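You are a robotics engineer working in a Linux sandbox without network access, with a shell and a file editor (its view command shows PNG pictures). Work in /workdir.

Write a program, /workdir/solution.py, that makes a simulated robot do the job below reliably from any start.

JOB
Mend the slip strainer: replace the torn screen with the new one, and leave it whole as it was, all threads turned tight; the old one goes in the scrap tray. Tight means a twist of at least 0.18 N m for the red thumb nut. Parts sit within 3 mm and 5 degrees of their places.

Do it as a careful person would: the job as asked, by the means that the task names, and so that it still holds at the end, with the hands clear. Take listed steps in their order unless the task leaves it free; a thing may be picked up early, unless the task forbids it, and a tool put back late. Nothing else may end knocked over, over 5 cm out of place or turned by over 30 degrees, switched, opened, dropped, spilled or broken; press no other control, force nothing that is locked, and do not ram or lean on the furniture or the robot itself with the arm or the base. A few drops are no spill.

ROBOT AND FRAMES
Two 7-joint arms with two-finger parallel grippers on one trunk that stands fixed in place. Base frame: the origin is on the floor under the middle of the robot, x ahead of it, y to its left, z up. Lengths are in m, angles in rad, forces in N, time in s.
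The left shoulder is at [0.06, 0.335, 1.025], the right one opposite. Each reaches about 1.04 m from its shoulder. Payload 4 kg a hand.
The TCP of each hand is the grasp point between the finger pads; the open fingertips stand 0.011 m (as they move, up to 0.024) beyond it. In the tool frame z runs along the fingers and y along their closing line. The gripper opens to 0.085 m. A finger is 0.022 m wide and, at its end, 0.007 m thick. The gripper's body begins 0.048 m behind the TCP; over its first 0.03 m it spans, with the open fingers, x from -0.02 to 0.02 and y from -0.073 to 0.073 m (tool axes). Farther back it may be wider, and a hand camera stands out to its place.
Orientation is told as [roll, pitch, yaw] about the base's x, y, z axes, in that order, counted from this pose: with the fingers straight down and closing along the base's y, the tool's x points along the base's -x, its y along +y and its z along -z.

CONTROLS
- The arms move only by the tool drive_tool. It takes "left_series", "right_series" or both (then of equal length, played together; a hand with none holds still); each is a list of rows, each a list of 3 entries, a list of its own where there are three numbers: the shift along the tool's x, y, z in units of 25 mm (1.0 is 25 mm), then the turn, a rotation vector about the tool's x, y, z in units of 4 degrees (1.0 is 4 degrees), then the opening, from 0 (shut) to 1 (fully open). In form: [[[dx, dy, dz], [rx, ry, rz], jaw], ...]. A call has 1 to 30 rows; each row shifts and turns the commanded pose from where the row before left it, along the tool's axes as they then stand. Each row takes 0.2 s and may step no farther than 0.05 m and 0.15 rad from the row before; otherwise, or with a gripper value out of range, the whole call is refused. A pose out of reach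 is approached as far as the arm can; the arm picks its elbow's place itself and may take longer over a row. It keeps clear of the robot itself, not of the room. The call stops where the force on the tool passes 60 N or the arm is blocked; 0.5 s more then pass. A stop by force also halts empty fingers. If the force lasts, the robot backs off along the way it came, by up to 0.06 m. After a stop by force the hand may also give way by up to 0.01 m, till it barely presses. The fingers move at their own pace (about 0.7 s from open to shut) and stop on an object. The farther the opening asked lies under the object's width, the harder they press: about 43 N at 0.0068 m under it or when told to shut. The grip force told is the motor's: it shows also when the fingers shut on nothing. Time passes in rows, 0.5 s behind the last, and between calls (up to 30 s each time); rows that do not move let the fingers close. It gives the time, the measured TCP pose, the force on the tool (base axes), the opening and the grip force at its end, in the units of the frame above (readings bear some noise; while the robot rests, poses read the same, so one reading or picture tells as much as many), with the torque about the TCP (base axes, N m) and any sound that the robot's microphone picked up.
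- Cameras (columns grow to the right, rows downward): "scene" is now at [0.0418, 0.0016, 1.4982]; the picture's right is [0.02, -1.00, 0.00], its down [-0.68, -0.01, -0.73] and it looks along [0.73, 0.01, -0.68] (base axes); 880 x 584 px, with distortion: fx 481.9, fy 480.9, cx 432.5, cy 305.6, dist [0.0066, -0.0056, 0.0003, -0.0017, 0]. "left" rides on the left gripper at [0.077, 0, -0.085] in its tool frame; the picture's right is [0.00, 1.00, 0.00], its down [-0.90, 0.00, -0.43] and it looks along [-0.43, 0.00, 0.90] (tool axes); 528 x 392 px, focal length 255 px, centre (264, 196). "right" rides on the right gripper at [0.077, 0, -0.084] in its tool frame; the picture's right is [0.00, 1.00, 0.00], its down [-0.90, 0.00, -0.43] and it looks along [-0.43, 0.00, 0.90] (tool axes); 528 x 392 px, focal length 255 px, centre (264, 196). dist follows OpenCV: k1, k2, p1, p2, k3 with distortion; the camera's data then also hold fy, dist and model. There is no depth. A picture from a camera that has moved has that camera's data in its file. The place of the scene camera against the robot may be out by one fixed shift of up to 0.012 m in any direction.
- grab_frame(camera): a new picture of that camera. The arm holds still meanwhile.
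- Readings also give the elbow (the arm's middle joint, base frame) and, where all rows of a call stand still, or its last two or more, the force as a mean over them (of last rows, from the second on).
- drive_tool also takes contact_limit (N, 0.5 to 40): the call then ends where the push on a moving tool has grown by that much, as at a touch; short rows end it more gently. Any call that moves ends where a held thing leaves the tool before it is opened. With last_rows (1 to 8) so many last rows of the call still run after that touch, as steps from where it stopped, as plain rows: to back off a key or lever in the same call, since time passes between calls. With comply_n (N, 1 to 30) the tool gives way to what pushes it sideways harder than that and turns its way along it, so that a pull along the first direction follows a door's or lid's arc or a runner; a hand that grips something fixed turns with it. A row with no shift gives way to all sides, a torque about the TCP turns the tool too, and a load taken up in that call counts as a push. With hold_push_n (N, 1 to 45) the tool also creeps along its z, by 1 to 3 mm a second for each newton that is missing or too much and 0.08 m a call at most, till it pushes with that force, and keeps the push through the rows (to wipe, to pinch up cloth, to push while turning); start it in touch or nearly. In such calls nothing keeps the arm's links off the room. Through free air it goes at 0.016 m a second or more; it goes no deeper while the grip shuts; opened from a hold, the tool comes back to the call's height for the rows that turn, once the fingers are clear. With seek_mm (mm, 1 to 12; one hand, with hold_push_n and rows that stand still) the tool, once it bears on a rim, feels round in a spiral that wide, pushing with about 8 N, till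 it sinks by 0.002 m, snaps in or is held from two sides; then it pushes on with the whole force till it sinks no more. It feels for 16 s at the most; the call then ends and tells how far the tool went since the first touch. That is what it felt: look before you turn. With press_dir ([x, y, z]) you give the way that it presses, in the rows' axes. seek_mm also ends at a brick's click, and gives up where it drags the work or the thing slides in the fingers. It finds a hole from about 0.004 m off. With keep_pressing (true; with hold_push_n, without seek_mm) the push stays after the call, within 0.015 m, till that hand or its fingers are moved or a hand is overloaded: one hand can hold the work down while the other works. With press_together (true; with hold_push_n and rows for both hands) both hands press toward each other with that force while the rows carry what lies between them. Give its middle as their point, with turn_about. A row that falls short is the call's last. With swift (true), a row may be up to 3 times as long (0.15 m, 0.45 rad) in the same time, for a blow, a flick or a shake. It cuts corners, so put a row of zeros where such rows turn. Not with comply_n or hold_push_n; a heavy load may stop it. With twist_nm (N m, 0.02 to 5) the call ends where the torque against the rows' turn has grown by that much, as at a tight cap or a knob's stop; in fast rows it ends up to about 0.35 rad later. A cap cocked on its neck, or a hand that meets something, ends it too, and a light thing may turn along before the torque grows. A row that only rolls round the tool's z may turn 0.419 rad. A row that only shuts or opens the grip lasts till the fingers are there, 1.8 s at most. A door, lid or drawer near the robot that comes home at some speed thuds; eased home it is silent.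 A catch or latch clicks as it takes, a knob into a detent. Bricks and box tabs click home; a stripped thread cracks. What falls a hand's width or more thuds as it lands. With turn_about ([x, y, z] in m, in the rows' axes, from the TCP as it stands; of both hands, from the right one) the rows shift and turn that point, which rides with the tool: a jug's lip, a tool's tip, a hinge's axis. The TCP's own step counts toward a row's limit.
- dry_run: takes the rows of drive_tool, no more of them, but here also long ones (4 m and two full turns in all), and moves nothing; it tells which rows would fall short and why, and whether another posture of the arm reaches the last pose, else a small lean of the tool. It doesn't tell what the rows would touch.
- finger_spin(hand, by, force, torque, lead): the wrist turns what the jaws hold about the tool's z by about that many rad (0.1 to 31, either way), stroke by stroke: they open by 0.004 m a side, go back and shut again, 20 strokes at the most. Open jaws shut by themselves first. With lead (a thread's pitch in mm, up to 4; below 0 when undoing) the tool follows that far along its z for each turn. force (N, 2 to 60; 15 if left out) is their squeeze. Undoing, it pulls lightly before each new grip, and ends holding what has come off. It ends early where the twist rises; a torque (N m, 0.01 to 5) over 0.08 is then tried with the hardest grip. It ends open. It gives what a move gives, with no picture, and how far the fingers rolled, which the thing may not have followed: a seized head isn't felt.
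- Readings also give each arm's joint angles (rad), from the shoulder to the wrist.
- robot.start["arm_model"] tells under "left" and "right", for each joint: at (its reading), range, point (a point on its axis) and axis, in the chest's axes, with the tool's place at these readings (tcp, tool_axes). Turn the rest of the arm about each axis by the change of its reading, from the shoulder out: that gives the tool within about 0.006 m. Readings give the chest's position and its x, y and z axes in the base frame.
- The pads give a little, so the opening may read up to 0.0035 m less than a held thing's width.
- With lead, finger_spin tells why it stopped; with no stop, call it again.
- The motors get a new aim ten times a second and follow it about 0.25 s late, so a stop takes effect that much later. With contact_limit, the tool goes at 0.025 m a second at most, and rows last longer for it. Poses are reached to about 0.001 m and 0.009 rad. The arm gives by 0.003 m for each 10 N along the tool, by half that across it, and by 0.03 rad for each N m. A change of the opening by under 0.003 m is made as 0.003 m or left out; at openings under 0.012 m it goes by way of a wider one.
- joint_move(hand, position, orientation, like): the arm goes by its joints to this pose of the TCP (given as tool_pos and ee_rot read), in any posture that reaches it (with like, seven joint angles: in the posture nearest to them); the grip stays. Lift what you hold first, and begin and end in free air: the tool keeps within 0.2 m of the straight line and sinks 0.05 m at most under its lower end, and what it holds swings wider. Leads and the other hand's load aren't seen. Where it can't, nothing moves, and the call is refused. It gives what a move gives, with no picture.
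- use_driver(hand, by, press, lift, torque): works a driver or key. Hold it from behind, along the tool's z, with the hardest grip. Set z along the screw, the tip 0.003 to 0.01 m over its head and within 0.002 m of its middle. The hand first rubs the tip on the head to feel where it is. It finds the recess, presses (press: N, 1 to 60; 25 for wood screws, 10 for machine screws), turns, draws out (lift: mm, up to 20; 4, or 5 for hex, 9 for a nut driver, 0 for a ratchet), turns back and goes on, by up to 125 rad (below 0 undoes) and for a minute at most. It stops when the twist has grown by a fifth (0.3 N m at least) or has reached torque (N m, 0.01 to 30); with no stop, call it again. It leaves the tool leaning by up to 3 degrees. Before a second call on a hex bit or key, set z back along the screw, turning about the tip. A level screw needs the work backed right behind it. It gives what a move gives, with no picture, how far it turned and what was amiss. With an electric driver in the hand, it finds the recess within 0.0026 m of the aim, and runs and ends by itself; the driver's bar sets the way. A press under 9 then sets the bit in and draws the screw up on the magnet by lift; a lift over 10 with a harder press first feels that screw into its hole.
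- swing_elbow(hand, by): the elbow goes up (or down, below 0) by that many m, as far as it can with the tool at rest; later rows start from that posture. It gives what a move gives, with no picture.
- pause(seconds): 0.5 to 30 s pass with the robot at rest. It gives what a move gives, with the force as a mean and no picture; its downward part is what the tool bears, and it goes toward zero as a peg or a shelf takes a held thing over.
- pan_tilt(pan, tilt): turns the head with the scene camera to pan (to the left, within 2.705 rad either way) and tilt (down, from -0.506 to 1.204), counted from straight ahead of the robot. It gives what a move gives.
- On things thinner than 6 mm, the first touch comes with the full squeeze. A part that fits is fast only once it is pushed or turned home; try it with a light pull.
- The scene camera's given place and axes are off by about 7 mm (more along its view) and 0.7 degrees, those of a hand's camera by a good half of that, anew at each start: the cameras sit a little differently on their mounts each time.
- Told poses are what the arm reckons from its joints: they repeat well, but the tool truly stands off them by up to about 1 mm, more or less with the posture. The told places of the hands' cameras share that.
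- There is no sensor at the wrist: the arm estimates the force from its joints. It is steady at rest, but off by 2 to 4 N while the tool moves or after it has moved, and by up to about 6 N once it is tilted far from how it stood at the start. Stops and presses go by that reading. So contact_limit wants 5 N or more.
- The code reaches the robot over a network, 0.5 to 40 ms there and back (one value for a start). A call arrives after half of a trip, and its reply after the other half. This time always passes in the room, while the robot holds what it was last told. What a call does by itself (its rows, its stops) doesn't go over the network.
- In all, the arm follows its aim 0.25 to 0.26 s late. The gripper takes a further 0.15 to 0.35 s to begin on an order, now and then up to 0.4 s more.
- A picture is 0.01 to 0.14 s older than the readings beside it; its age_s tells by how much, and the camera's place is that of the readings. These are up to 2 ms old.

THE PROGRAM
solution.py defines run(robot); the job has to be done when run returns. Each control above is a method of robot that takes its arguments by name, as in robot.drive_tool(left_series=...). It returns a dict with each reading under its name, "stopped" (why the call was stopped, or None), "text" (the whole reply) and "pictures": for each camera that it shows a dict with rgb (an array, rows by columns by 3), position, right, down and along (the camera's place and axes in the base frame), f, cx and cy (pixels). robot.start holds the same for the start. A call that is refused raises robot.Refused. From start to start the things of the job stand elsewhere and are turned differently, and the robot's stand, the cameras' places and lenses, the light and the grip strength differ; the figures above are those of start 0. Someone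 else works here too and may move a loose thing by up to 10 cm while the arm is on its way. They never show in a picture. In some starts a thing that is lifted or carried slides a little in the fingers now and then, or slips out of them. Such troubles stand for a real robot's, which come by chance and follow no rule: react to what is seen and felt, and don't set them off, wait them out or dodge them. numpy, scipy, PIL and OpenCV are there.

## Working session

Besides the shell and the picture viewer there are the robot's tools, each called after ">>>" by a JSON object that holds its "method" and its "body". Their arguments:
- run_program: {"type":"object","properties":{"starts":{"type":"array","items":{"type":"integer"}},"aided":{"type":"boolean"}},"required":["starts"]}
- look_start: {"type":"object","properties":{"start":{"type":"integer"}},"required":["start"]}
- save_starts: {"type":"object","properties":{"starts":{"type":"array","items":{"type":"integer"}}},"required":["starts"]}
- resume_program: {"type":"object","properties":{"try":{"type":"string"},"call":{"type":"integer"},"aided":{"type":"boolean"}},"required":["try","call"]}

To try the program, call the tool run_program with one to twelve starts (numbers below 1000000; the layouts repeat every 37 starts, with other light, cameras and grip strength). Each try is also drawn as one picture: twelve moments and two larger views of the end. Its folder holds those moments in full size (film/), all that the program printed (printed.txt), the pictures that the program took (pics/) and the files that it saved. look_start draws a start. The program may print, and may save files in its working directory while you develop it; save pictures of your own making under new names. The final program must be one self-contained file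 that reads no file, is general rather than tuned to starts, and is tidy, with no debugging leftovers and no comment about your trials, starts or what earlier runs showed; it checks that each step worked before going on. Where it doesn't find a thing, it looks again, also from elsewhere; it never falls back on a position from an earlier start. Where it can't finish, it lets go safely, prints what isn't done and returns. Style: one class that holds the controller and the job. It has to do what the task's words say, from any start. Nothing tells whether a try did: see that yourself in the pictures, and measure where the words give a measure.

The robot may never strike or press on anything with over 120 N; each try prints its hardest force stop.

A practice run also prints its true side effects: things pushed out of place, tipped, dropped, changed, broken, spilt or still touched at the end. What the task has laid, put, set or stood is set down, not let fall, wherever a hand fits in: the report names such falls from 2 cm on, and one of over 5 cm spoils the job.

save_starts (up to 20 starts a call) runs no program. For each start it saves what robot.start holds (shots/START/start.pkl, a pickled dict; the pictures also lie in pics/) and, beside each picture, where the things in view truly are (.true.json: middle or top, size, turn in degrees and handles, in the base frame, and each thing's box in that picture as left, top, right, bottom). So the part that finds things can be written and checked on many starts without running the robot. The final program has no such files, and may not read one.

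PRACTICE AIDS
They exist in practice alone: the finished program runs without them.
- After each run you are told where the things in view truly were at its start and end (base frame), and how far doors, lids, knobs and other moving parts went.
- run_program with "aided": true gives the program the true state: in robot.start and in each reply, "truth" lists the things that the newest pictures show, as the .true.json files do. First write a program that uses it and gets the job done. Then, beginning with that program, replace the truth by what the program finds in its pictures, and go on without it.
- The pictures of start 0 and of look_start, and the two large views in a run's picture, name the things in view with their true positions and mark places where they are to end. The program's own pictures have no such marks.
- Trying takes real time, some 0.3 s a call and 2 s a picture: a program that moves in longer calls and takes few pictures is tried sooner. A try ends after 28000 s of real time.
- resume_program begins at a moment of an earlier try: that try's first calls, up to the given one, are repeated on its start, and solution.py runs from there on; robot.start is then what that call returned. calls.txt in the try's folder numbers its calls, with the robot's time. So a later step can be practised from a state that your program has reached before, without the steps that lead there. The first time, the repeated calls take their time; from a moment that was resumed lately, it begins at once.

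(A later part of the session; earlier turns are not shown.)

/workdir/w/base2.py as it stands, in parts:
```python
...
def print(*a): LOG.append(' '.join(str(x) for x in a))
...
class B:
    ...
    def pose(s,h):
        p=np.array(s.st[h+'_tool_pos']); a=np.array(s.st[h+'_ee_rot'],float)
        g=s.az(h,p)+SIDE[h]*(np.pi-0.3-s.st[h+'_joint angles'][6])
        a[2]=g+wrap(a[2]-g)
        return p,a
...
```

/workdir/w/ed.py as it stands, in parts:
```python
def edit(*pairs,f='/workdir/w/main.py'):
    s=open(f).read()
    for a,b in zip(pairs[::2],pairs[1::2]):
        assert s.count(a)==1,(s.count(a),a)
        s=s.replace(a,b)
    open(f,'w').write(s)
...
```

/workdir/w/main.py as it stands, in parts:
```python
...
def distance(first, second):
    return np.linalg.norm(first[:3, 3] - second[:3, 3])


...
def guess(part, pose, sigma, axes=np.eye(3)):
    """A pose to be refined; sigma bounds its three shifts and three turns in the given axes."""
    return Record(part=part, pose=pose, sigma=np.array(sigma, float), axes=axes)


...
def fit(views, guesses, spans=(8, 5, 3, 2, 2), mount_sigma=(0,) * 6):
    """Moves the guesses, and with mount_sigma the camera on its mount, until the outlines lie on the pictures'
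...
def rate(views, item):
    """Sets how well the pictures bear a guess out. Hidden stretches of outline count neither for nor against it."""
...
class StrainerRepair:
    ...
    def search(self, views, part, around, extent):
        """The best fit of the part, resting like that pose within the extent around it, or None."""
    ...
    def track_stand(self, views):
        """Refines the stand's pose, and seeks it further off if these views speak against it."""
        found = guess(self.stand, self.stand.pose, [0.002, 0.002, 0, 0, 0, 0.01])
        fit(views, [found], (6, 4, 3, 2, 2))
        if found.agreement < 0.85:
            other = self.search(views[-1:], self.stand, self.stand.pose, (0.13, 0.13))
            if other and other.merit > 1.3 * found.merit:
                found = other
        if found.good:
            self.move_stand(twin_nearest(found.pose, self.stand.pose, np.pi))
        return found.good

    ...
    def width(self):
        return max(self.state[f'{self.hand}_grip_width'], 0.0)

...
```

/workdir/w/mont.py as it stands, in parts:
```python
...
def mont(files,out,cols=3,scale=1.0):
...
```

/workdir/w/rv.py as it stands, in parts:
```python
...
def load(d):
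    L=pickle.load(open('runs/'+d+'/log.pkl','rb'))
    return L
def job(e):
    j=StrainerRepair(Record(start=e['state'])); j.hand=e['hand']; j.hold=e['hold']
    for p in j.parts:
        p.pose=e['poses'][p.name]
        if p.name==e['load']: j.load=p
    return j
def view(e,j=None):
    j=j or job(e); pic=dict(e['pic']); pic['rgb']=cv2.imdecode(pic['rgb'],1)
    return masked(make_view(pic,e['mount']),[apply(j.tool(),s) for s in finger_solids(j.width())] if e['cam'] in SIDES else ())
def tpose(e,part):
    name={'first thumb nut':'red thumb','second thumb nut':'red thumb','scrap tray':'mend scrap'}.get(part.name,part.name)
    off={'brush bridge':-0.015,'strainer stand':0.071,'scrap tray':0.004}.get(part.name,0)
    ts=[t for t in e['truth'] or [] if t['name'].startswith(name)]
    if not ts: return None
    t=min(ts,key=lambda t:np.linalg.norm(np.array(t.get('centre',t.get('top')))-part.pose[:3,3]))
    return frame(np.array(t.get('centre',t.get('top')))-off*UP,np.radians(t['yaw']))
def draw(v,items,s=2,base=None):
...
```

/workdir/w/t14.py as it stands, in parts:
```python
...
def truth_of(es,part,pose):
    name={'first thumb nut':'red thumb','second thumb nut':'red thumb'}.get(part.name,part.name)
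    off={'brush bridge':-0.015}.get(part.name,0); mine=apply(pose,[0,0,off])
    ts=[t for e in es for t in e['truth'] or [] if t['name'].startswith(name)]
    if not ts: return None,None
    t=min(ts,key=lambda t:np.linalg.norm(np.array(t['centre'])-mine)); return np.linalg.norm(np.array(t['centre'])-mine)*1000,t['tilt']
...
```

```bash
cd /workdir; cat w/hook.py; echo ------; cat w/t14.py; echo ------; cat w/rv.py; echo -----; cat w/t38.py; echo -----; cat w/drops.py; echo ----; cat w/brief.sh; cat w/ed.py
```

```text
# ---------------------------------------------------------------- development logging
import pickle, time, traceback
_LOG = open('log.txt', 'w'); _PICS = []
np.set_printoptions(suppress=True, precision=4, linewidth=200)
_S = Record(n=0, depth=0, truth=None, job=None, cpu=0.0)


def _log(*a):
    print('  ' * _S.depth + ' '.join(str(x) for x in a), file=_LOG, flush=True)


def _p(pose):
    if pose is None:
        return 'None'
    return '[%.4f %.4f %.4f y%.0f l%.1f]' % (*pose[:3, 3], np.degrees(heading(pose)), np.degrees(lean(pose)))


def _err(part):
    if not _S.truth or part.pose is None:
        return ''
    name = {'first thumb nut': 'red thumb', 'second thumb nut': 'red thumb', 'scrap tray': 'mend scrap'}.get(part.name, part.name)
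    off = {'brush bridge': -0.015, 'strainer stand': 0.071, 'scrap tray': 0.004}.get(part.name, 0)
    mine = apply(part.pose, [0, 0, off])
    ts = [t for t in _S.truth if t['name'].startswith(name)]
    if not ts:
        return 'err ?'
    t = min(ts, key=lambda t: np.linalg.norm(np.array(t.get('centre', t.get('top'))) - mine))
    s = part.symmetry or 1e-9
    return 'ERR %s yaw %.1f tilt %s' % (np.round((mine - t.get('centre', t.get('top'))) * 1000, 1).tolist(),
                                        np.degrees((heading(part.pose) - np.radians(t['yaw']) + s / 2) % s - s / 2), t.get('tilt'))


def _call(self, control, **kw):
    _S.n += 1
    if control == 'drive_tool' and self.load and _S.fuse is not None and 'contact_limit' not in kw:
        rows = kw[self.hand + '_series']
        if _S.fuse < len(rows):
            k = _S.fuse
            jaw = (self.width() + 0.012) / FULL_OPENING
            rows = [[r[0], r[1], jaw if i >= k else r[2]] for i, r in enumerate(rows[:min(k + 5, 22)])]
            rows += [[[0, 0, 0], [0, 0, 0], jaw]] * 3 + [self.row()] * 5
            kw[self.hand + '_series'] = rows
            _S.fuse = None
            _log('DROP', self.load.name)
        else:
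            _S.fuse -= len(rows)
    try:
        r = getattr(self.robot, control)(**kw)
    except Exception as e:
        _log('#%d' % _S.n, control, 'REFUSED', e)
        raise
    self.state.update(r)
    if control == 'grab_frame':
        cam = kw['camera']
        t = r.get('truth')
        _S.truth = t['things'] if isinstance(t, dict) else t
        pic = dict(r['pictures'][cam])
        pic['rgb'] = cv2.imencode('.jpg', pic['rgb'], [1, 93])[1]
        _PICS.append(dict(n=_S.n, cam=cam, pic=pic, truth=_S.truth, hand=self.hand, mount=self.mounts[cam].copy(), hold=self.hold,
                          load=self.load and self.load.name, poses={p.name: p.pose for p in self.parts}, after={},
                          state={k: v for k, v in self.state.items() if k.startswith(('left_', 'right_', 'time'))}))
        _log('#%d look %s (pic %d)' % (_S.n, cam, len(_PICS) - 1))
    else:
        h = self.hand
        rows = kw.get(h + '_series', ())
        opts = {k: v for k, v in kw.items() if not k.endswith('series') and k not in ('hand', 'press_dir')}
        extra = [l for l in r['text'].split('\n') if l.startswith(('heard', 'fingers rolled', 'strokes', 'note', 'went', 'row', 'fell'))]
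        _log('#%d %s %s%s %s t %.0f' % (_S.n, control[:6], h[0], len(rows) or '', opts or '', r['time_s']), np.array(r[h + '_tool_pos']),
             np.round(r[h + '_ee_rot'], 2), 'F', np.round(r[h + '_ft_force'], 0), 'w %.4f' % r[h + '_grip_width'],
             'j7 %.2f' % r[h + '_joint angles'][6], r['stopped'] or '', '; '.join(extra))
    return r


StrainerRepair.call = _call


def _wrap(name, after=None, quiet=False):
    inner = getattr(StrainerRepair, name)

    def outer(self, *a, **k):
        if not quiet:
            _log('>', name, *[x.name if hasattr(x, 'name') else x for x in a if isinstance(x, str) or hasattr(x, 'name')])
            _S.depth += 1
        t = time.process_time()
        try:
            r = inner(self, *a, **k)
        except BaseException as e:
            _log('!!', name, type(e).__name__, e)
            raise
        finally:
            _S.depth -= not quiet
        if after:
            _log('=', name, after(self, r, *a), '(%.1fs)' % (time.process_time() - t))
            if _PICS:
                _PICS[-1]['after'] = {p.name: p.pose for p in self.parts}
        return r
    setattr(StrainerRepair, name, outer)


for _n in ('advance', 'pick', 'place', 'find', 'inspect', 'withdraw', 'park', 'look_at', 'hand_over'):
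    if hasattr(StrainerRepair, _n):
        _wrap(_n)
_wrap('survey', lambda s, r: ' | '.join('%s %s %s' % (p.name, _p(p.pose), _err(p)) for p in (s.stand, s.new, s.tray)))
_wrap('close_in', lambda s, r, *a: r)
_wrap('set_down', lambda s, r, *a: r)
_wrap('tighten', lambda s, r, *a: r)
_wrap('run_down', lambda s, r, *a: r)
_wrap('straddle', lambda s, r, p, *a: '%s %s %s' % (r, _p(p.pose), _err(p)))
_wrap('calibrate', lambda s, r, h, *a: '%s %s mount %s' % (_p(s.stand.pose), _err(s.stand), s.mounts[h][:3, 3]))
_wrap('track', lambda s, r, p, *a: '%s %s %s %s' % (p.name, r, _p(p.pose), _err(p)), True)
_wrap('track_stand', lambda s, r, *a: '%s %s %s' % (r, _p(s.stand.pose), _err(s.stand)), True)
_wrap('watch_load', lambda s, r, *a: '%s %s hold %s' % (_p(s.load.pose), _err(s.load), s.hold[:3, 3]), True)
_wrap('plan', lambda s, r, p, d, *a: '%s %s %s' % (p.name, d, r and '%s lean %.2f %s' % (r.hand, lean(r.grasp @ FINGERS_DOWN), _p(r.goal))), True)
_wrap('choose_goal', lambda s, r, p, d, *a: '%s %s' % (d, _p(r)), True)
_wrap('plan_righting', lambda s, r, p: r and '%s lean %.2f' % (r.hand, lean(r.grasp @ FINGERS_DOWN)), True)
_wrap('examine', lambda s, r, p, *a: '%s %s %s %s' % (p.name, r, _p(p.pose), _err(p)))
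_inner_rec = StrainerRepair.recognise


def _rec(self, views, part, place, extent):
    _PICS[-1]['examine'] = dict(part=part.name, place=place, extent=extent, count=len(views))
    return _inner_rec(self, views, part, place, extent)


StrainerRepair.recognise = _rec
DROPS = None
_S.fuse, _S.rng, _S.armed = None, None, False
_inner_place, _DROPPED = StrainerRepair.place, set()


def _place(self, part, destination):
    key = part.name, self.new in self.mounted
    if DROPS and key not in _DROPPED and _S.rng.random() < DROPS.get(part.name.split()[-1], 0):
        _S.fuse = int(_S.rng.integers(6, 40))
    _DROPPED.add(key)
    try:
        return _inner_place(self, part, destination)
    finally:
        _S.fuse = None


StrainerRepair.place = _place
_best_fit = best_fit


def best_fit(views, guesses, spans):
    r = _best_fit(views, guesses, spans)
    if guesses:
        b = max(guesses, key=lambda g: g.merit)
        _log('. fit', b.part.name, 'n%d seen %.2f agr %.2f' % (len(guesses), b.seen, b.agreement), '' if r else 'NONE')
    return r


def run(robot):
    job = StrainerRepair(robot)
    _S.rng = np.random.default_rng(int(robot.start['pictures']['scene']['rgb'].sum()) % 100000)
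    try:
        (globals().get('experiment') or StrainerRepair.run)(job)
    except BaseException:
        _log(traceback.format_exc())
        print(traceback.format_exc()[-100:])
    finally:
        pickle.dump(_PICS, open('log.pkl', 'wb'))
        pickle.dump(dict(ceiling=job.ceiling), open('map.pkl', 'wb'))
        print('calls', _S.n, 'time %.0f' % job.state['time_s'], 'cpu %.0f' % time.process_time())
------
import glob,time
from rv import *
def cases(pat):
    for d in [x[:-8] for x in sorted(glob.glob('runs/'+pat+'/log.pkl'))]:
        L=load(d[5:])
        for k,e in enumerate(L):
            if 'examine' in e: yield d[5:],k,L,e
def per_feature(views,g):
    out=[]
    for line in g.part.features:
        f=t=0
        for v in views:
            p,n=outline(v,g.pose,line)
            if len(p):
                o,w=find_edges(v,project(v,apply(g.pose,p)),n,line.colour,2); f+=(w*(abs(o)<1.3)).sum(); t+=len(p)
        out.append('%.2f'%(f/t) if t else '-')
    return ' '.join(out)
def truth_of(es,part,pose):
    name={'first thumb nut':'red thumb','second thumb nut':'red thumb'}.get(part.name,part.name)
    off={'brush bridge':-0.015}.get(part.name,0); mine=apply(pose,[0,0,off])
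    ts=[t for e in es for t in e['truth'] or [] if t['name'].startswith(name)]
    if not ts: return None,None
    t=min(ts,key=lambda t:np.linalg.norm(np.array(t['centre'])-mine)); return np.linalg.norm(np.array(t['centre'])-mine)*1000,t['tilt']
if __name__=='__main__':
  ims=[]; only=[int(a) for a in sys.argv[2:]]
  for n,(d,k,L,e) in enumerate(cases(sys.argv[1])):
    if only and n not in only: continue
    x=e['examine']; j=job(e); part=next(p for p in j.parts if p.name==x['part']); es=L[k-x['count']+1:k+1]; views=[view(a) for a in es]
    g=j.recognise(views,part,x['place'],x['extent'])
    if g:
        err,tilt=truth_of(es,part,g.pose)
        print(n,d,k,part.name[:6],x['extent'],'seen %.2f agr %.2f lean %.0f | err %s tilt %s |'%(g.seen,g.agreement,np.degrees(lean(g.pose)),err and round(err,1),tilt),per_feature(views,g)[:30])
    else: print(n,d,k,part.name[:6],x['extent'],'none')
    if only: ims+=[draw(v,[(part,g.pose)] if g else [],1) for v in views]
  if ims: mont(ims,'w/a.png',3)
------
import sys,pickle,cv2,numpy as np
sys.path.insert(0,'w')
import main as M
from main import *
from mont import mont
np.set_printoptions(suppress=True,precision=4,linewidth=200)
def load(d):
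    L=pickle.load(open('runs/'+d+'/log.pkl','rb'))
    return L
def job(e):
    j=StrainerRepair(Record(start=e['state'])); j.hand=e['hand']; j.hold=e['hold']
    for p in j.parts:
        p.pose=e['poses'][p.name]
        if p.name==e['load']: j.load=p
    return j
def view(e,j=None):
    j=j or job(e); pic=dict(e['pic']); pic['rgb']=cv2.imdecode(pic['rgb'],1)
    return masked(make_view(pic,e['mount']),[apply(j.tool(),s) for s in finger_solids(j.width())] if e['cam'] in SIDES else ())
def tpose(e,part):
    name={'first thumb nut':'red thumb','second thumb nut':'red thumb','scrap tray':'mend scrap'}.get(part.name,part.name)
    off={'brush bridge':-0.015,'strainer stand':0.071,'scrap tray':0.004}.get(part.name,0)
    ts=[t for t in e['truth'] or [] if t['name'].startswith(name)]
    if not ts: return None
    t=min(ts,key=lambda t:np.linalg.norm(np.array(t.get('centre',t.get('top')))-part.pose[:3,3]))
    return frame(np.array(t.get('centre',t.get('top')))-off*UP,np.radians(t['yaw']))
def draw(v,items,s=2,base=None):
    im=cv2.resize(np.ascontiguousarray((v.image if base is None else base)[...,::-1]).astype(np.uint8),None,fx=s,fy=s,interpolation=cv2.INTER_CUBIC)
    for part,pose in items:
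        if pose is None: continue
        for line in part.features:
            pts,nr=outline(v,pose,line)
            if not len(pts): continue
            px=project(v,apply(pose,pts)); off,w=find_edges(v,px,nr,line.colour,2); hit=w*(abs(off)<1.3); cl=sample(v.clear,px)
            for p,h,c in zip(px,hit,cl):
                cv2.circle(im,(int((p[0]+.5)*s),int((p[1]+.5)*s)),1,(0,255,255) if h>.5 else (255,0,255) if c>.5 else (255,0,0),-1)
    return im
-----
from t14 import *
for d,k in (('030_start1084',53),('030_start1080',None),('030_start1078',None),('030_start1075',111)):
    L=load(d)
    if k is None:
        import re
        t=open('runs/'+d+'/log.txt').read(); k=int(re.search(r'> hand_over.*?pic (\d+)',t,re.S).group(1))
    e=L[k]; j=job(e); j.ceiling=pickle.load(open('runs/'+d+'/map.pkl','rb'))['ceiling']; j.mounted=[j.torn]
    j.hold=np.linalg.inv(j.tool())@e['after']['brush bridge']; first=np.linalg.inv(j.hold); t=time.time()
    print([(round(c,1),round(lean(g@FINGERS_DOWN),2)) for c,g in second_grasps(j.bridge,first)])
    p=j.plan_hand_over(j.bridge,j.hand,first)
    print(d,j.hand,p and (p.destination,round(p.cost,1),lean(p.grasp@FINGERS_DOWN),p.goal[:3,3]),time.time()-t)
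L=load('030_start1075')
for k in range(100,108):
    e=L[k]; j=job(e); v=view(e); j.look=lambda: v
    j.hold=np.linalg.inv(job(L[100]).tool())@L[100]['after']['brush bridge']
    bf=M.best_fit
    def spy(*a):
        r=bf(*a); print('   ',r and '%.2f/%.2f'%(r.seen,r.agreement),end=''); return r
    M.best_fit=spy; j.watch_load(); M.best_fit=bf
    print(k,j.hold[:3,3],np.degrees(lean(j.bridge.pose)).round(),truth_of([e],j.bridge,j.bridge.pose))
-----
DROPS = {'nut': 0.35, 'bridge': 0.5, 'screen': 0.7}
----
#!/bin/bash
grep -n "TOSS\|DROP\|= examine\|!! [a-z_]* [IR][a-z]*Error\|= plan_righting\|> hand_over\|= set_down\|REFUSED\|^> advance" runs/$1/log.txt | awk '/!!/{if(b)next; b=1; print; next} {b=0} /examine.*False/{f++; if(f>1) next} !/examine.*False/{f=0} {print}' | sed 's/  */ /g; s/thumb nut/nut/; s/InterruptedError//; s/([0-9.]*s)//' | cut -c1-${2:-140}
def edit(*pairs,f='/workdir/w/main.py'):
    s=open(f).read()
    for a,b in zip(pairs[::2],pairs[1::2]):
        assert s.count(a)==1,(s.count(a),a)
        s=s.replace(a,b)
    open(f,'w').write(s)
def between(a,b,new,f='/workdir/w/main.py'):
    s=open(f).read(); assert s.count(a)==1,(s.count(a),a)
    i=s.index(a); j=s.index(b,i+len(a)); open(f,'w').write(s[:i]+new+s[j:])
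```

```bash
cd /workdir; sed -n 820,900p runs/032_start1094/log.txt | cut -c1-260; ls runs | tail -40
```

```text
      #415 look left (pic 110)
      . fit brush bridge n1 seen 0.53 agr 0.94 
      . fit brush bridge n5 seen 0.53 agr 0.94 
      = watch_load [0.6299 0.2005 0.8082 y150 l0.2] ERR [1.0, -0.5, 0.2] yaw -0.2 tilt 0 hold [-0.0013 -0.0008  0.0008] (0.3s)
      #416 drive_ l3  t 1189 [0.6307 0.1982 0.8085] [-0.    0.01  2.61] F [2. 1. 1.] w 0.0281 j7 0.32  
      #417 drive_ l3  t 1190 [0.6304 0.1991 0.8088] [-0.01  0.    2.6 ] F [1. 2. 1.] w 0.0281 j7 0.33  
      #418 drive_ l14 {'contact_limit': 6} t 1193 [0.6312 0.1987 0.7968] [-0.   0.   2.6] F [1. 3. 1.] w 0.0281 j7 0.33 stopped in row 13 (left hand): the force on the tool changed by as much as was asked; the commanded pose now lies on the row's line, as far 
      #419 look left (pic 111)
      . fit brush bridge n1 seen 0.52 agr 0.93 
      . fit brush bridge n5 seen 0.52 agr 0.93 
      = watch_load [0.6308 0.2001 0.7962 y150 l0.3] ERR [1.8, -0.0, 0.2] yaw -0.3 tilt 0 hold [-0.001  -0.001   0.0005] (0.3s)
    = set_down True (1.3s)
    #420 drive_ l5  t 1196 [0.6305 0.1983 0.7959] [-0.   0.   2.6] F [2. 2. 1.] w 0.0472 j7 0.33  
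    #421 drive_ l9  t 1198 [0.6301 0.1988 0.8563] [-0.   0.   2.6] F [ 2.  1. -1.] w 0.0472 j7 0.33  
    #422 look left (pic 112)
    . fit brush bridge n1 seen 0.76 agr 0.98 
    . fit brush bridge n4 seen 0.76 agr 0.98 
    = track brush bridge True [0.6302 0.1998 0.7960 y150 l0.0] ERR [1.2, -0.2, -0.0] yaw -0.3 tilt 0 (2.3s)
> advance brush bridge seat
  > pick brush bridge seat
    = plan brush bridge seat left lean 0.30 [0.6937 -0.0141 0.8680 y-95 l0.0] (0.0s)
    > close_in brush bridge
      #423 drive_ l7  t 1203 [0.6305 0.1978 0.9176] [-0.   0.   2.6] F [ 3.  2. -2.] w 0.0472 j7 0.32  
      #424 drive_ l5  t 1204 [0.6315 0.199  0.9177] [ 0.   -0.3   2.62] F [ 0.  1. -2.] w 0.0472 j7 0.29  
      #425 look left (pic 113)
      . fit brush bridge n1 seen 0.65 agr 0.98 
      . fit brush bridge n4 seen 0.65 agr 0.98 
      = track brush bridge True [0.6292 0.2004 0.7960 y150 l0.0] ERR [0.2, 0.4, 0.0] yaw -0.2 tilt 0 (2.0s)
      #426 drive_ l13 {'contact_limit': 8} t 1209 [0.6308 0.1996 0.858 ] [-0.   -0.3   2.62] F [ 1.  2. -2.] w 0.0472 j7 0.27  
      #427 drive_ l3  t 1210 [0.6308 0.1997 0.858 ] [-0.   -0.3   2.62] F [ 1.  2. -2.] w 0.0472 j7 0.27  
      #428 look left (pic 114)
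      . fit brush bridge n1 seen 0.68 agr 0.96 
      . fit brush bridge n4 seen 0.68 agr 0.96 
      = track brush bridge True [0.6292 0.2003 0.7960 y150 l0.0] ERR [0.2, 0.3, 0.0] yaw -0.2 tilt 0 (2.0s)
      #429 drive_ l3  t 1213 [0.6302 0.2002 0.8575] [ 0.01 -0.3   2.61] F [ 2.  1. -0.] w 0.0472 j7 0.29  
      #430 drive_ l3  t 1214 [0.6302 0.199  0.8573] [-0.   -0.3   2.62] F [ 2.  2. -2.] w 0.0472 j7 0.27  
      #431 drive_ l12 {'contact_limit': 8} t 1217 [0.6303 0.1992 0.7983] [ 0.   -0.31  2.61] F [-0.  2.  1.] w 0.0472 j7 0.27  
      #432 drive_ l3  t 1218 [0.6314 0.1996 0.7976] [-0.   -0.3   2.61] F [0. 1. 0.] w 0.0472 j7 0.27  
      #433 drive_ l3  t 1220 [0.6303 0.1994 0.7978] [ 0.01 -0.3   2.62] F [ 0.  0. -1.] w 0.0472 j7 0.27  
      #434 look left (pic 115)
      . fit brush bridge n1 seen 0.46 agr 0.93 
      . fit brush bridge n4 seen 0.46 agr 0.93 
      = track brush bridge True [0.6295 0.1999 0.7960 y150 l0.0] ERR [0.5, -0.1, 0.0] yaw -0.0 tilt 0 (2.2s)
    = close_in True (6.4s)
    #435 drive_ l5  t 1224 [0.6302 0.1994 0.7978] [ 0.01 -0.3   2.62] F [-0. -0. -0.] w 0.0277 j7 0.27  
  > place brush bridge seat
    #436 drive_ l9  t 1226 [0.6302 0.1995 0.8365] [ 0.01 -0.3   2.62] F [ 1.  1. -4.] w 0.0277 j7 0.27  
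    #437 look left (pic 116)
    . fit brush bridge n1 seen 0.40 agr 0.85 
    . fit brush bridge n5 seen 0.39 agr 0.82 
    = watch_load [0.6295 0.2009 0.8341 y150 l0.2] ERR [0.4, -0.1, -0.9] yaw -0.2 tilt 0 hold [-0.0006 -0.0009  0.0027] (0.3s)
    = choose_goal seat [0.6937 -0.0141 0.8680 y-95 l0.0] (0.0s)
    > set_down brush bridge seat
      #438 drive_ l7  t 1228 [0.6488 0.1388 0.8359] [-0.   -0.3  -3.09] F [ 1.  2. -2.] w 0.0277 j7 -0.29  
      #439 drive_ l11  t 1231 [0.633  0.1435 0.9555] [-0.   -0.3  -3.09] F [-1.  1. -2.] w 0.0277 j7 -0.33  
      #440 drive_ l14  t 1234 [ 0.6944 -0.0127  0.9561] [ 0.01 -0.3  -1.66] F [ 1.  0. -2.] w 0.0277 j7 -1.86  
      #441 look left (pic 117)
      . fit brush bridge n1 seen 0.30 agr 0.78 
      . fit brush bridge n5 seen 0.33 agr 0.80 
      = watch_load [0.6942 -0.0139 0.9536 y-95 l0.2] ERR [0.2, -1.0, -0.4] yaw 0.0 tilt 0 hold [-0.0004 -0.0001  0.0027] (0.3s)
      #442 drive_ l5  t 1236 [ 0.6947 -0.0129  0.9202] [ 0.   -0.29 -1.66] F [ 2.  0. -1.] w 0.0277 j7 -1.82  
      #443 look left (pic 118)
      . fit brush bridge n1 seen 0.34 agr 0.82 
      . fit brush bridge n5 seen 0.34 agr 0.82 
      = watch_load [0.6948 -0.0135 0.9183 y-95 l1.3] ERR [-0.2, -0.2, 0.3] yaw -0.1 tilt 1 hold [-0.      0.0001  0.002 ] (0.3s)
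      = track_stand True [0.6938 -0.0141 0.7400 y85 l0.0] ERR [0.8, 0.9, -0.0] yaw -0.2 tilt 0 (0.0s)
      #444 drive_ l3  t 1238 [ 0.6938 -0.0135  0.9206] [-0.01 -0.31 -1.66] F [ 2.  2. -2.] w 0.0277 j7 -1.81  
      #445 drive_ l4 {'contact_limit': 8} t 1239 [ 0.694  -0.0138  0.9031] [ 0.   -0.31 -1.67] F [ 1.  2. -2.] w 0.0277 j7 -1.78  
      #446 drive_ l3  t 1240 [ 0.6932 -0.0131  0.9051] [ 0.   -0.31 -1.66] F [ 2.  2. -1.] w 0.0277 j7 -1.79  
      #447 drive_ l3  t 1241 [ 0.694  -0.0131  0.9027] [ 0.   -0.3  -1.66] F [ 1.  0. -2.] w 0.0277 j7 -1.80  
      #448 look left (pic 119)
      . fit brush bridge n1 seen 0.31 agr 0.80 
      . fit brush bridge n5 seen 0.33 agr 0.81 
      = watch_load [0.6938 -0.0139 0.9008 y-95 l0.1] ERR [-0.3, -0.9, -0.2] yaw -0.2 tilt 0 hold [-0.0003 -0.0002  0.002 ] (0.3s)
      . fit strainer stand n4 seen 0.24 agr 0.94 
      = track_stand True [0.7028 0.0839 0.7400 y85 l0.0] ERR [9.8, 98.9, -0.0] yaw -0.2 tilt 0 (1.3s)
    = set_down False (2.2s)
    = choose_goal seat [0.7028 0.0839 0.8680 y-95 l0.0] (0.0s)
    > set_down brush bridge seat
      #449 drive_ l6  t 1244 [ 0.694  -0.0134  0.9555] [ 0.   -0.3  -1.66] F [ 2.  2. -2.] w 0.0277 j7 -1.86  
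      #450 drive_ l6  t 1246 [0.7028 0.0848 0.9555] [ 0.   -0.3  -1.66] F [ 1.  2. -1.] w 0.0277 j7 -1.68  
027_start1065
027_start1066
027_start1067
027_start1068
027_start1069
027_start1070
028_start1071
028_start1072
028_start1073
028_start1074
028_start1075
028_start1076
028_start1077
028_start1078
029_start1075
029_start1078
029_start1079
029_start1080
029_start1081
029_start1082
030_start1075
030_start1078
030_start1080
030_start1081
030_start1083
030_start1084
031_start1075
031_start1080
031_start1084
031_start1085
031_start1086
031_start1087
032_start1088
032_start1089
032_start1090
032_start1091
032_start1092
032_start1093
032_start1094
032_start1095
```

```bash
cd /workdir; cat > w/t42.py <<'EOF'
from t14 import *
L=load('032_start1094')
es=L[118:120]; j=job(es[-1]); vs=[view(e) for e in es]
g=guess(j.stand,j.stand.pose,[0.002,0.002,0,0,0,0.01]); fit(vs,[g],(6,4,3,2,2)); print('joint',g.seen,g.agreement,g.merit,g.shares)
o=j.search(vs[-1:],j.stand,j.stand.pose,(0.13,0.13)); print('other',o.seen,o.agreement,o.merit,o.pose[:3,3])
h=guess(j.stand,g.pose,[0]*6); rate(vs[-1:],h); print('stay in last',h.seen,h.agreement,h.merit)
h2=guess(j.stand,o.pose,[0]*6); rate(vs,h2); print('other in all',h2.seen,h2.agreement,h2.merit)
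mont([draw(vs[0],[(j.stand,g.pose)],1),draw(vs[1],[(j.stand,g.pose)],1),draw(vs[1],[(j.stand,o.pose)],1)],'w/a.png',3)
EOF
python3 w/t42.py; grep -h "= track_stand" runs/02[4-9]*/log.txt runs/03*/log.txt | grep ERR | python3 -c "
import sys,re
n=0;big=[]
for l in sys.stdin:
    m=re.search(r'ERR \[([-0-9.]+), ([-0-9.]+)',l); n+=1
    e=(float(m[1])**2+float(m[2])**2)**.5
    if e>4: big.append(l.strip())
print(n,len(big)); print('\n'.join(big[:60]))"
```

```text
joint 0.21249221730927073 0.7706479997613035 0.1261987750243196 [0.2154 0.2096]
other 0.23305073978306004 0.9282419947108834 0.2008042548552308 [0.7028 0.0839 0.74  ]
stay in last 0.20958333263472223 0.6801167920800577 0.09694462550486876
other in all 0.23633043846190635 0.9373658424792846 0.20765285585976634
1823 3
= track_stand True [0.6819 -0.0517 0.7400 y86 l0.0] ERR [-0.1, -4.7, -0.0] yaw 0.4 tilt 0 (0.0s)
= track_stand False [0.6819 -0.0517 0.7400 y86 l0.0] ERR [-0.1, -4.7, -0.0] yaw 0.4 tilt 0 (0.4s)
= track_stand True [0.7028 0.0839 0.7400 y85 l0.0] ERR [9.8, 98.9, -0.0] yaw -0.2 tilt 0 (1.3s)
```

View /workdir/w/a.png

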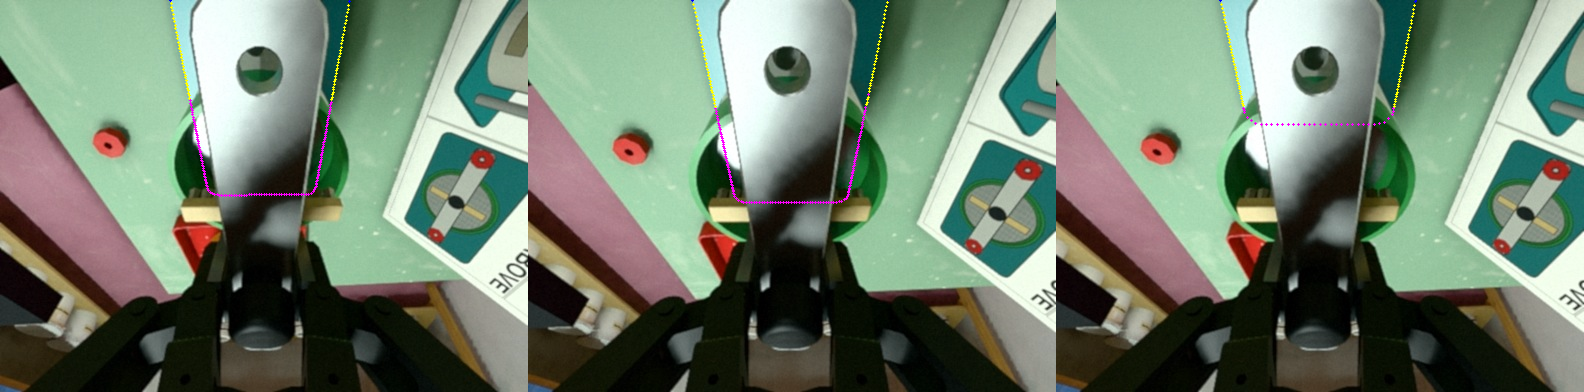

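```bash
cd /workdir; cat > w/t43.py <<'EOF'
from t14 import *
from multiprocessing import Pool
def one(d):
    out=[]
    try: L=load(d)
    except Exception: return out
    for k,e in enumerate(L):
        if k<10 or e['cam']=='scene' or e['poses'].get('strainer stand') is None: continue
        a=e['after'].get('strainer stand') if e['after'] else None
        b=e['poses']['strainer stand']
        if a is None or distance(a,b)<0.005: continue
        try:
            j=job(e); vs=[view(e)]
        except Exception as x: continue
        g=guess(j.stand,b,[0.002,0.002,0,0,0,0.01]); fit(vs,[g],(6,4,3,2,2))
        o=guess(j.stand,a,[0]*6); rate(vs,o)
        t=tpose(e,j.stand)
        out.append('%s %d load %s move %.0f stay %.2f/%.2f other %.2f/%.2f err %s'%(d,k,e['load'],distance(a,b)*1000,g.seen,g.agreement,o.seen,o.agreement,t is not None and round(distance(t,a)*1000,1)))
    return out
if __name__=='__main__':
    ds=[x[5:-8] for x in sorted(glob.glob('runs/*/log.pkl'))]
    with Pool(4) as p:
        for o in p.imap(one,ds):
            for l in o: print(l)
EOF
nproc; time python3 w/t43.py
```

```text
2multiprocessing.pool.RemoteTraceback: 
"""
Traceback (most recent call last):
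  File "/workdir/w/t43.py", line 8, in one
    if k<10 or e['cam']=='scene' or e['poses'].get('strainer stand') is None: continue
                                    ~^^^^^^^^^
KeyError: 'poses'
"""

The above exception was the direct cause of the following exception:

Traceback (most recent call last):
  File "/workdir/w/t43.py", line 23, in <module>
    for o in p.imap(one,ds):
             ~~~~~~^^^^^^^^
KeyError: 'poses'

real	0m0.345s
user	0m0.480s
sys	0m0.044s
```

```bash
cd /workdir; sed -i "s/if k<10 or e\['cam'\]/if k<10 or 'poses' not in e or 'after' not in e or e['cam']/; s/Pool(4)/Pool(2)/" w/t43.py; time python3 w/t43.py 2>&1 | tail -70
```

```text
013_start1010 39 load None move 6 stay 0.50/0.97 other 0.53/0.99 err 0.4
022_start1036 98 load None move 6 stay 0.17/0.58 other 0.40/0.93 err 0.8
032_start1094 119 load brush bridge move 98 stay 0.21/0.68 other 0.23/0.93 err 99.4
032_start1094 132 load brush bridge move 97 stay 0.01/0.02 other 0.26/0.94 err 1.0
real	0m1.194s
user	0m1.259s
sys	0m0.553s
```

```bash
cd /workdir/w; python3 - <<'EOF'
from ed import *
edit('''        """Refines the stand's pose, and seeks it further off if these views speak against it."""''',
'''        """Refines the stand's pose. If these views speak against it, a place further off wins by showing more."""''',
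'''            if other and other.merit > 1.3 * found.merit:
                found = other''','''            if other and other.merit > 1.3 * found.merit and other.seen > 1.3 * found.shares[-1]:
                found = other''')
EOF
cd ..; w/brief.sh 032_start1088 170 | head -60; grep -n "hand_over" runs/032_start1088/log.txt | head
```

```text
49:> advance first nut table
107: DROP first nut
109: !! set_down  the first nut slipped out of the fingers
126: = examine first nut True [0.5806 0.0209 0.7480 y-29 l0.0] ERR [1.6, 6.9, -14.0] yaw 2.0 tilt 90 
141: = examine first nut True [0.5793 0.0154 0.7643 y54 l90.2] ERR [0.3, 1.4, 2.3] yaw -5.2 tilt 90 
142:> advance second nut table
224: = set_down True 
231:> advance brush bridge table
267: DROP brush bridge
269: !! set_down  the brush bridge slipped out of the fingers
284: = examine brush bridge True [0.6207 0.1068 0.8677 y89 l0.6] ERR [-0.4, 1.7, -0.3] yaw 0.8 tilt 0 
296: = examine brush bridge True [0.6208 0.1066 0.8684 y89 l0.3] ERR [-0.3, 1.5, 0.4] yaw 0.7 tilt 0 
297:> advance brush bridge table
356: = set_down True 
363:> advance first nut table
369: = plan_righting left lean 2.37 
402: > hand_over first nut
445: > hand_over first nut
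487: > hand_over first nut
527: > hand_over first nut
566: > hand_over first nut
606: > hand_over first nut
644: !! place RuntimeError the first nut cannot be set down
657: > hand_over first nut
704: > hand_over first nut
746: > hand_over first nut
785: > hand_over first nut
825: > hand_over first nut
857: !! hand_over  the first nut slipped out of the fingers
402:    > hand_over first thumb nut
445:    > hand_over first thumb nut
487:    > hand_over first thumb nut
527:    > hand_over first thumb nut
566:    > hand_over first thumb nut
606:    > hand_over first thumb nut
657:    > hand_over first thumb nut
704:    > hand_over first thumb nut
746:    > hand_over first thumb nut
785:    > hand_over first thumb nut
```

```bash
cd /workdir; sed -n 363,490p runs/032_start1088/log.txt | sed 's/  */ /g' | cut -c1-190 | grep -v "drive_ .*t [0-9]* .*w 0.0[0-9]* j7 [-0-9.]* *$" 
```

```text
> advance first thumb nut table
 > pick first thumb nut table
 = plan brush bridge table left lean 0.00 [0.6600 0.2800 0.7960 y-165 l0.0] (0.3s)
 = plan first thumb nut table None (0.4s)
 = plan brush bridge table left lean 0.00 [0.6600 0.2800 0.7960 y-165 l0.0] (0.3s)
 = plan first thumb nut table None (0.4s)
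 = plan_righting left lean 2.37 (0.8s)
 > close_in first thumb nut
 #193 look left (pic 50)
 . fit first thumb nut n1 seen 0.75 agr 0.98 
 = track first thumb nut True [0.5800 0.0156 0.7641 y54 l90.1] ERR [1.0, 1.6, 2.1] yaw 10.1 tilt 90 (0.0s)
 #197 look left (pic 51)
 . fit first thumb nut n1 seen 0.65 agr 0.96 
 = track first thumb nut True [0.5797 0.0157 0.7639 y54 l89.8] ERR [0.7, 1.7, 1.9] yaw 9.8 tilt 90 (0.0s)
 #202 look left (pic 52)
 . fit first thumb nut n1 seen 0.59 agr 0.96 
 = track first thumb nut True [0.5794 0.0153 0.7640 y54 l89.7] ERR [0.4, 1.3, 2.0] yaw 9.9 tilt 90 (0.0s)
 = close_in True (0.2s)
 > place first thumb nut table
 #205 look left (pic 53)
 . fit first thumb nut n1 seen 0.44 agr 0.96 
 . fit first thumb nut n5 seen 0.44 agr 0.96 
 = watch_load [0.5801 0.0161 0.7793 y54 l89.9] ERR [1.1, 2.1, -0.7] yaw -11.9 tilt 90 hold [-0.0018 0.0005 0.0286] (0.2s)
 = plan brush bridge table left lean 0.00 [0.6600 0.2800 0.7960 y-165 l0.0] (0.3s)
 = choose_goal table None (0.4s)
 = plan brush bridge table left lean 0.00 [0.6600 0.2800 0.7960 y-165 l0.0] (0.3s)
 = choose_goal table None (0.4s)
 > hand_over first thumb nut
 #208 look left (pic 54)
 . fit first thumb nut n1 seen 0.43 agr 0.98 
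 . fit first thumb nut n5 seen 0.53 agr 0.89 
 = watch_load [0.5616 0.0184 1.1017 y-65 l137.4] ERR [-0.4, 1.4, -1.3] yaw 21.8 tilt 136 hold [-0.0028 0.0005 0.0282] (0.1s)
 = plan brush bridge table left lean 0.00 [0.6600 0.2800 0.7960 y-165 l0.0] (0.3s)
 = plan first thumb nut table right lean 0.80 [0.6000 -0.0400 0.7480 y15 l0.0] (0.4s)
 #212 look left (pic 55)
 . fit first thumb nut n1 seen 0.35 agr 0.96 
 . fit first thumb nut n5 seen 0.45 agr 0.94 
 = watch_load [0.5890 -0.0073 1.1224 y-98 l73.0] ERR [-2.0, -7.3, -7.6] yaw 4.2 tilt 89 hold [-0.0055 0.0003 0.038 ] (0.2s)
 #232 look left (pic 56)
 . fit first thumb nut n1 seen 0.21 agr 0.84 NONE
 . fit first thumb nut n5 seen 0.25 agr 0.93 NONE
 = watch_load [0.5316 0.0377 1.0917 y-62 l114.2] ERR [-0.4, -2.3, -12.3] yaw -12.0 tilt 167 hold [-0.0055 0.0003 0.038 ] (0.2s)
 = plan brush bridge table left lean 0.00 [0.6600 0.2800 0.7960 y-165 l0.0] (0.3s)
 = choose_goal table None (0.4s)
 = plan brush bridge table left lean 0.00 [0.6600 0.2800 0.7960 y-165 l0.0] (0.3s)
 = choose_goal table None (0.4s)
 > hand_over first thumb nut
 #234 look left (pic 57)
 . fit first thumb nut n1 seen 0.24 agr 0.84 NONE
 . fit first thumb nut n5 seen 0.26 agr 0.95 NONE
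 = watch_load [0.5591 0.0214 1.0918 y-62 l114.0] ERR [-0.9, -2.6, -13.2] yaw -12.4 tilt 167 hold [-0.0055 0.0003 0.038 ] (0.2s)
 = plan brush bridge table left lean 0.00 [0.6600 0.2800 0.7960 y-165 l0.0] (0.3s)
 = plan first thumb nut table right lean 0.80 [0.6000 -0.0400 0.7480 y-90 l0.0] (0.4s)
 #238 look left (pic 58)
 . fit first thumb nut n1 seen 0.16 agr 0.85 NONE
 . fit first thumb nut n5 seen 0.62 agr 0.95 
 = watch_load [0.5894 -0.0166 1.1499 y-105 l29.6] ERR [-2.6, -28.6, 18.9] yaw -8.8 tilt 107 hold [0.017 0.0003 0.051 ] (0.2s)
 #258 look left (pic 59)
 . fit first thumb nut n1 seen 0.00 agr 0.00 NONE
 . fit first thumb nut n5 seen 0.28 agr 0.85 NONE
 = watch_load [0.5468 0.0210 1.0792 y-62 l109.4] ERR [13.8, -20.0, -24.8] yaw -12.2 tilt 168 hold [0.017 0.0003 0.051 ] (0.2s)
 = plan brush bridge table left lean 0.00 [0.6600 0.2800 0.7960 y-165 l0.0] (0.3s)
 = choose_goal table None (0.4s)
 = plan brush bridge table left lean 0.00 [0.6600 0.2800 0.7960 y-165 l0.0] (0.3s)
 = choose_goal table None (0.4s)
 > hand_over first thumb nut
 #260 look left (pic 60)
 . fit first thumb nut n1 seen 0.02 agr 0.71 NONE
```

```bash
cd /workdir; cat > w/t44.py <<'EOF'
from t14 import *
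L=load('032_start1088'); ims=[]
for k in (52,53,54,55,56,57,58,59):
    e=L[k]; j=job(e); v=view(e); p=j.nuts[0]
    pose=e['after'].get(p.name,p.pose)
    im=draw(v,[(p,pose)],2); ims.append(im[260:784,270:790])
    print(k,e['hand'],e['load'],j.width(),truth_of([e],p,pose))
mont(ims,'w/a.png',4)
EOF
python3 w/t44.py
```

```text
52 left None 0.044 (np.float64(2.4732082729982463), 90)
53 left first thumb nut 0.0275 (np.float64(2.463477728573435), 90)
54 left first thumb nut 0.0275 (np.float64(1.9581011912588229), 136)
55 left first thumb nut 0.0275 (np.float64(10.712473449032894), 89)
56 left first thumb nut 0.0227 (np.float64(12.520569526599145), 167)
57 left first thumb nut 0.0227 (np.float64(13.512991066768464), 167)
58 left first thumb nut 0.0227 (np.float64(34.33924350520994), 107)
59 left first thumb nut 0.0225 (np.float64(34.747759465023016), 168)
```

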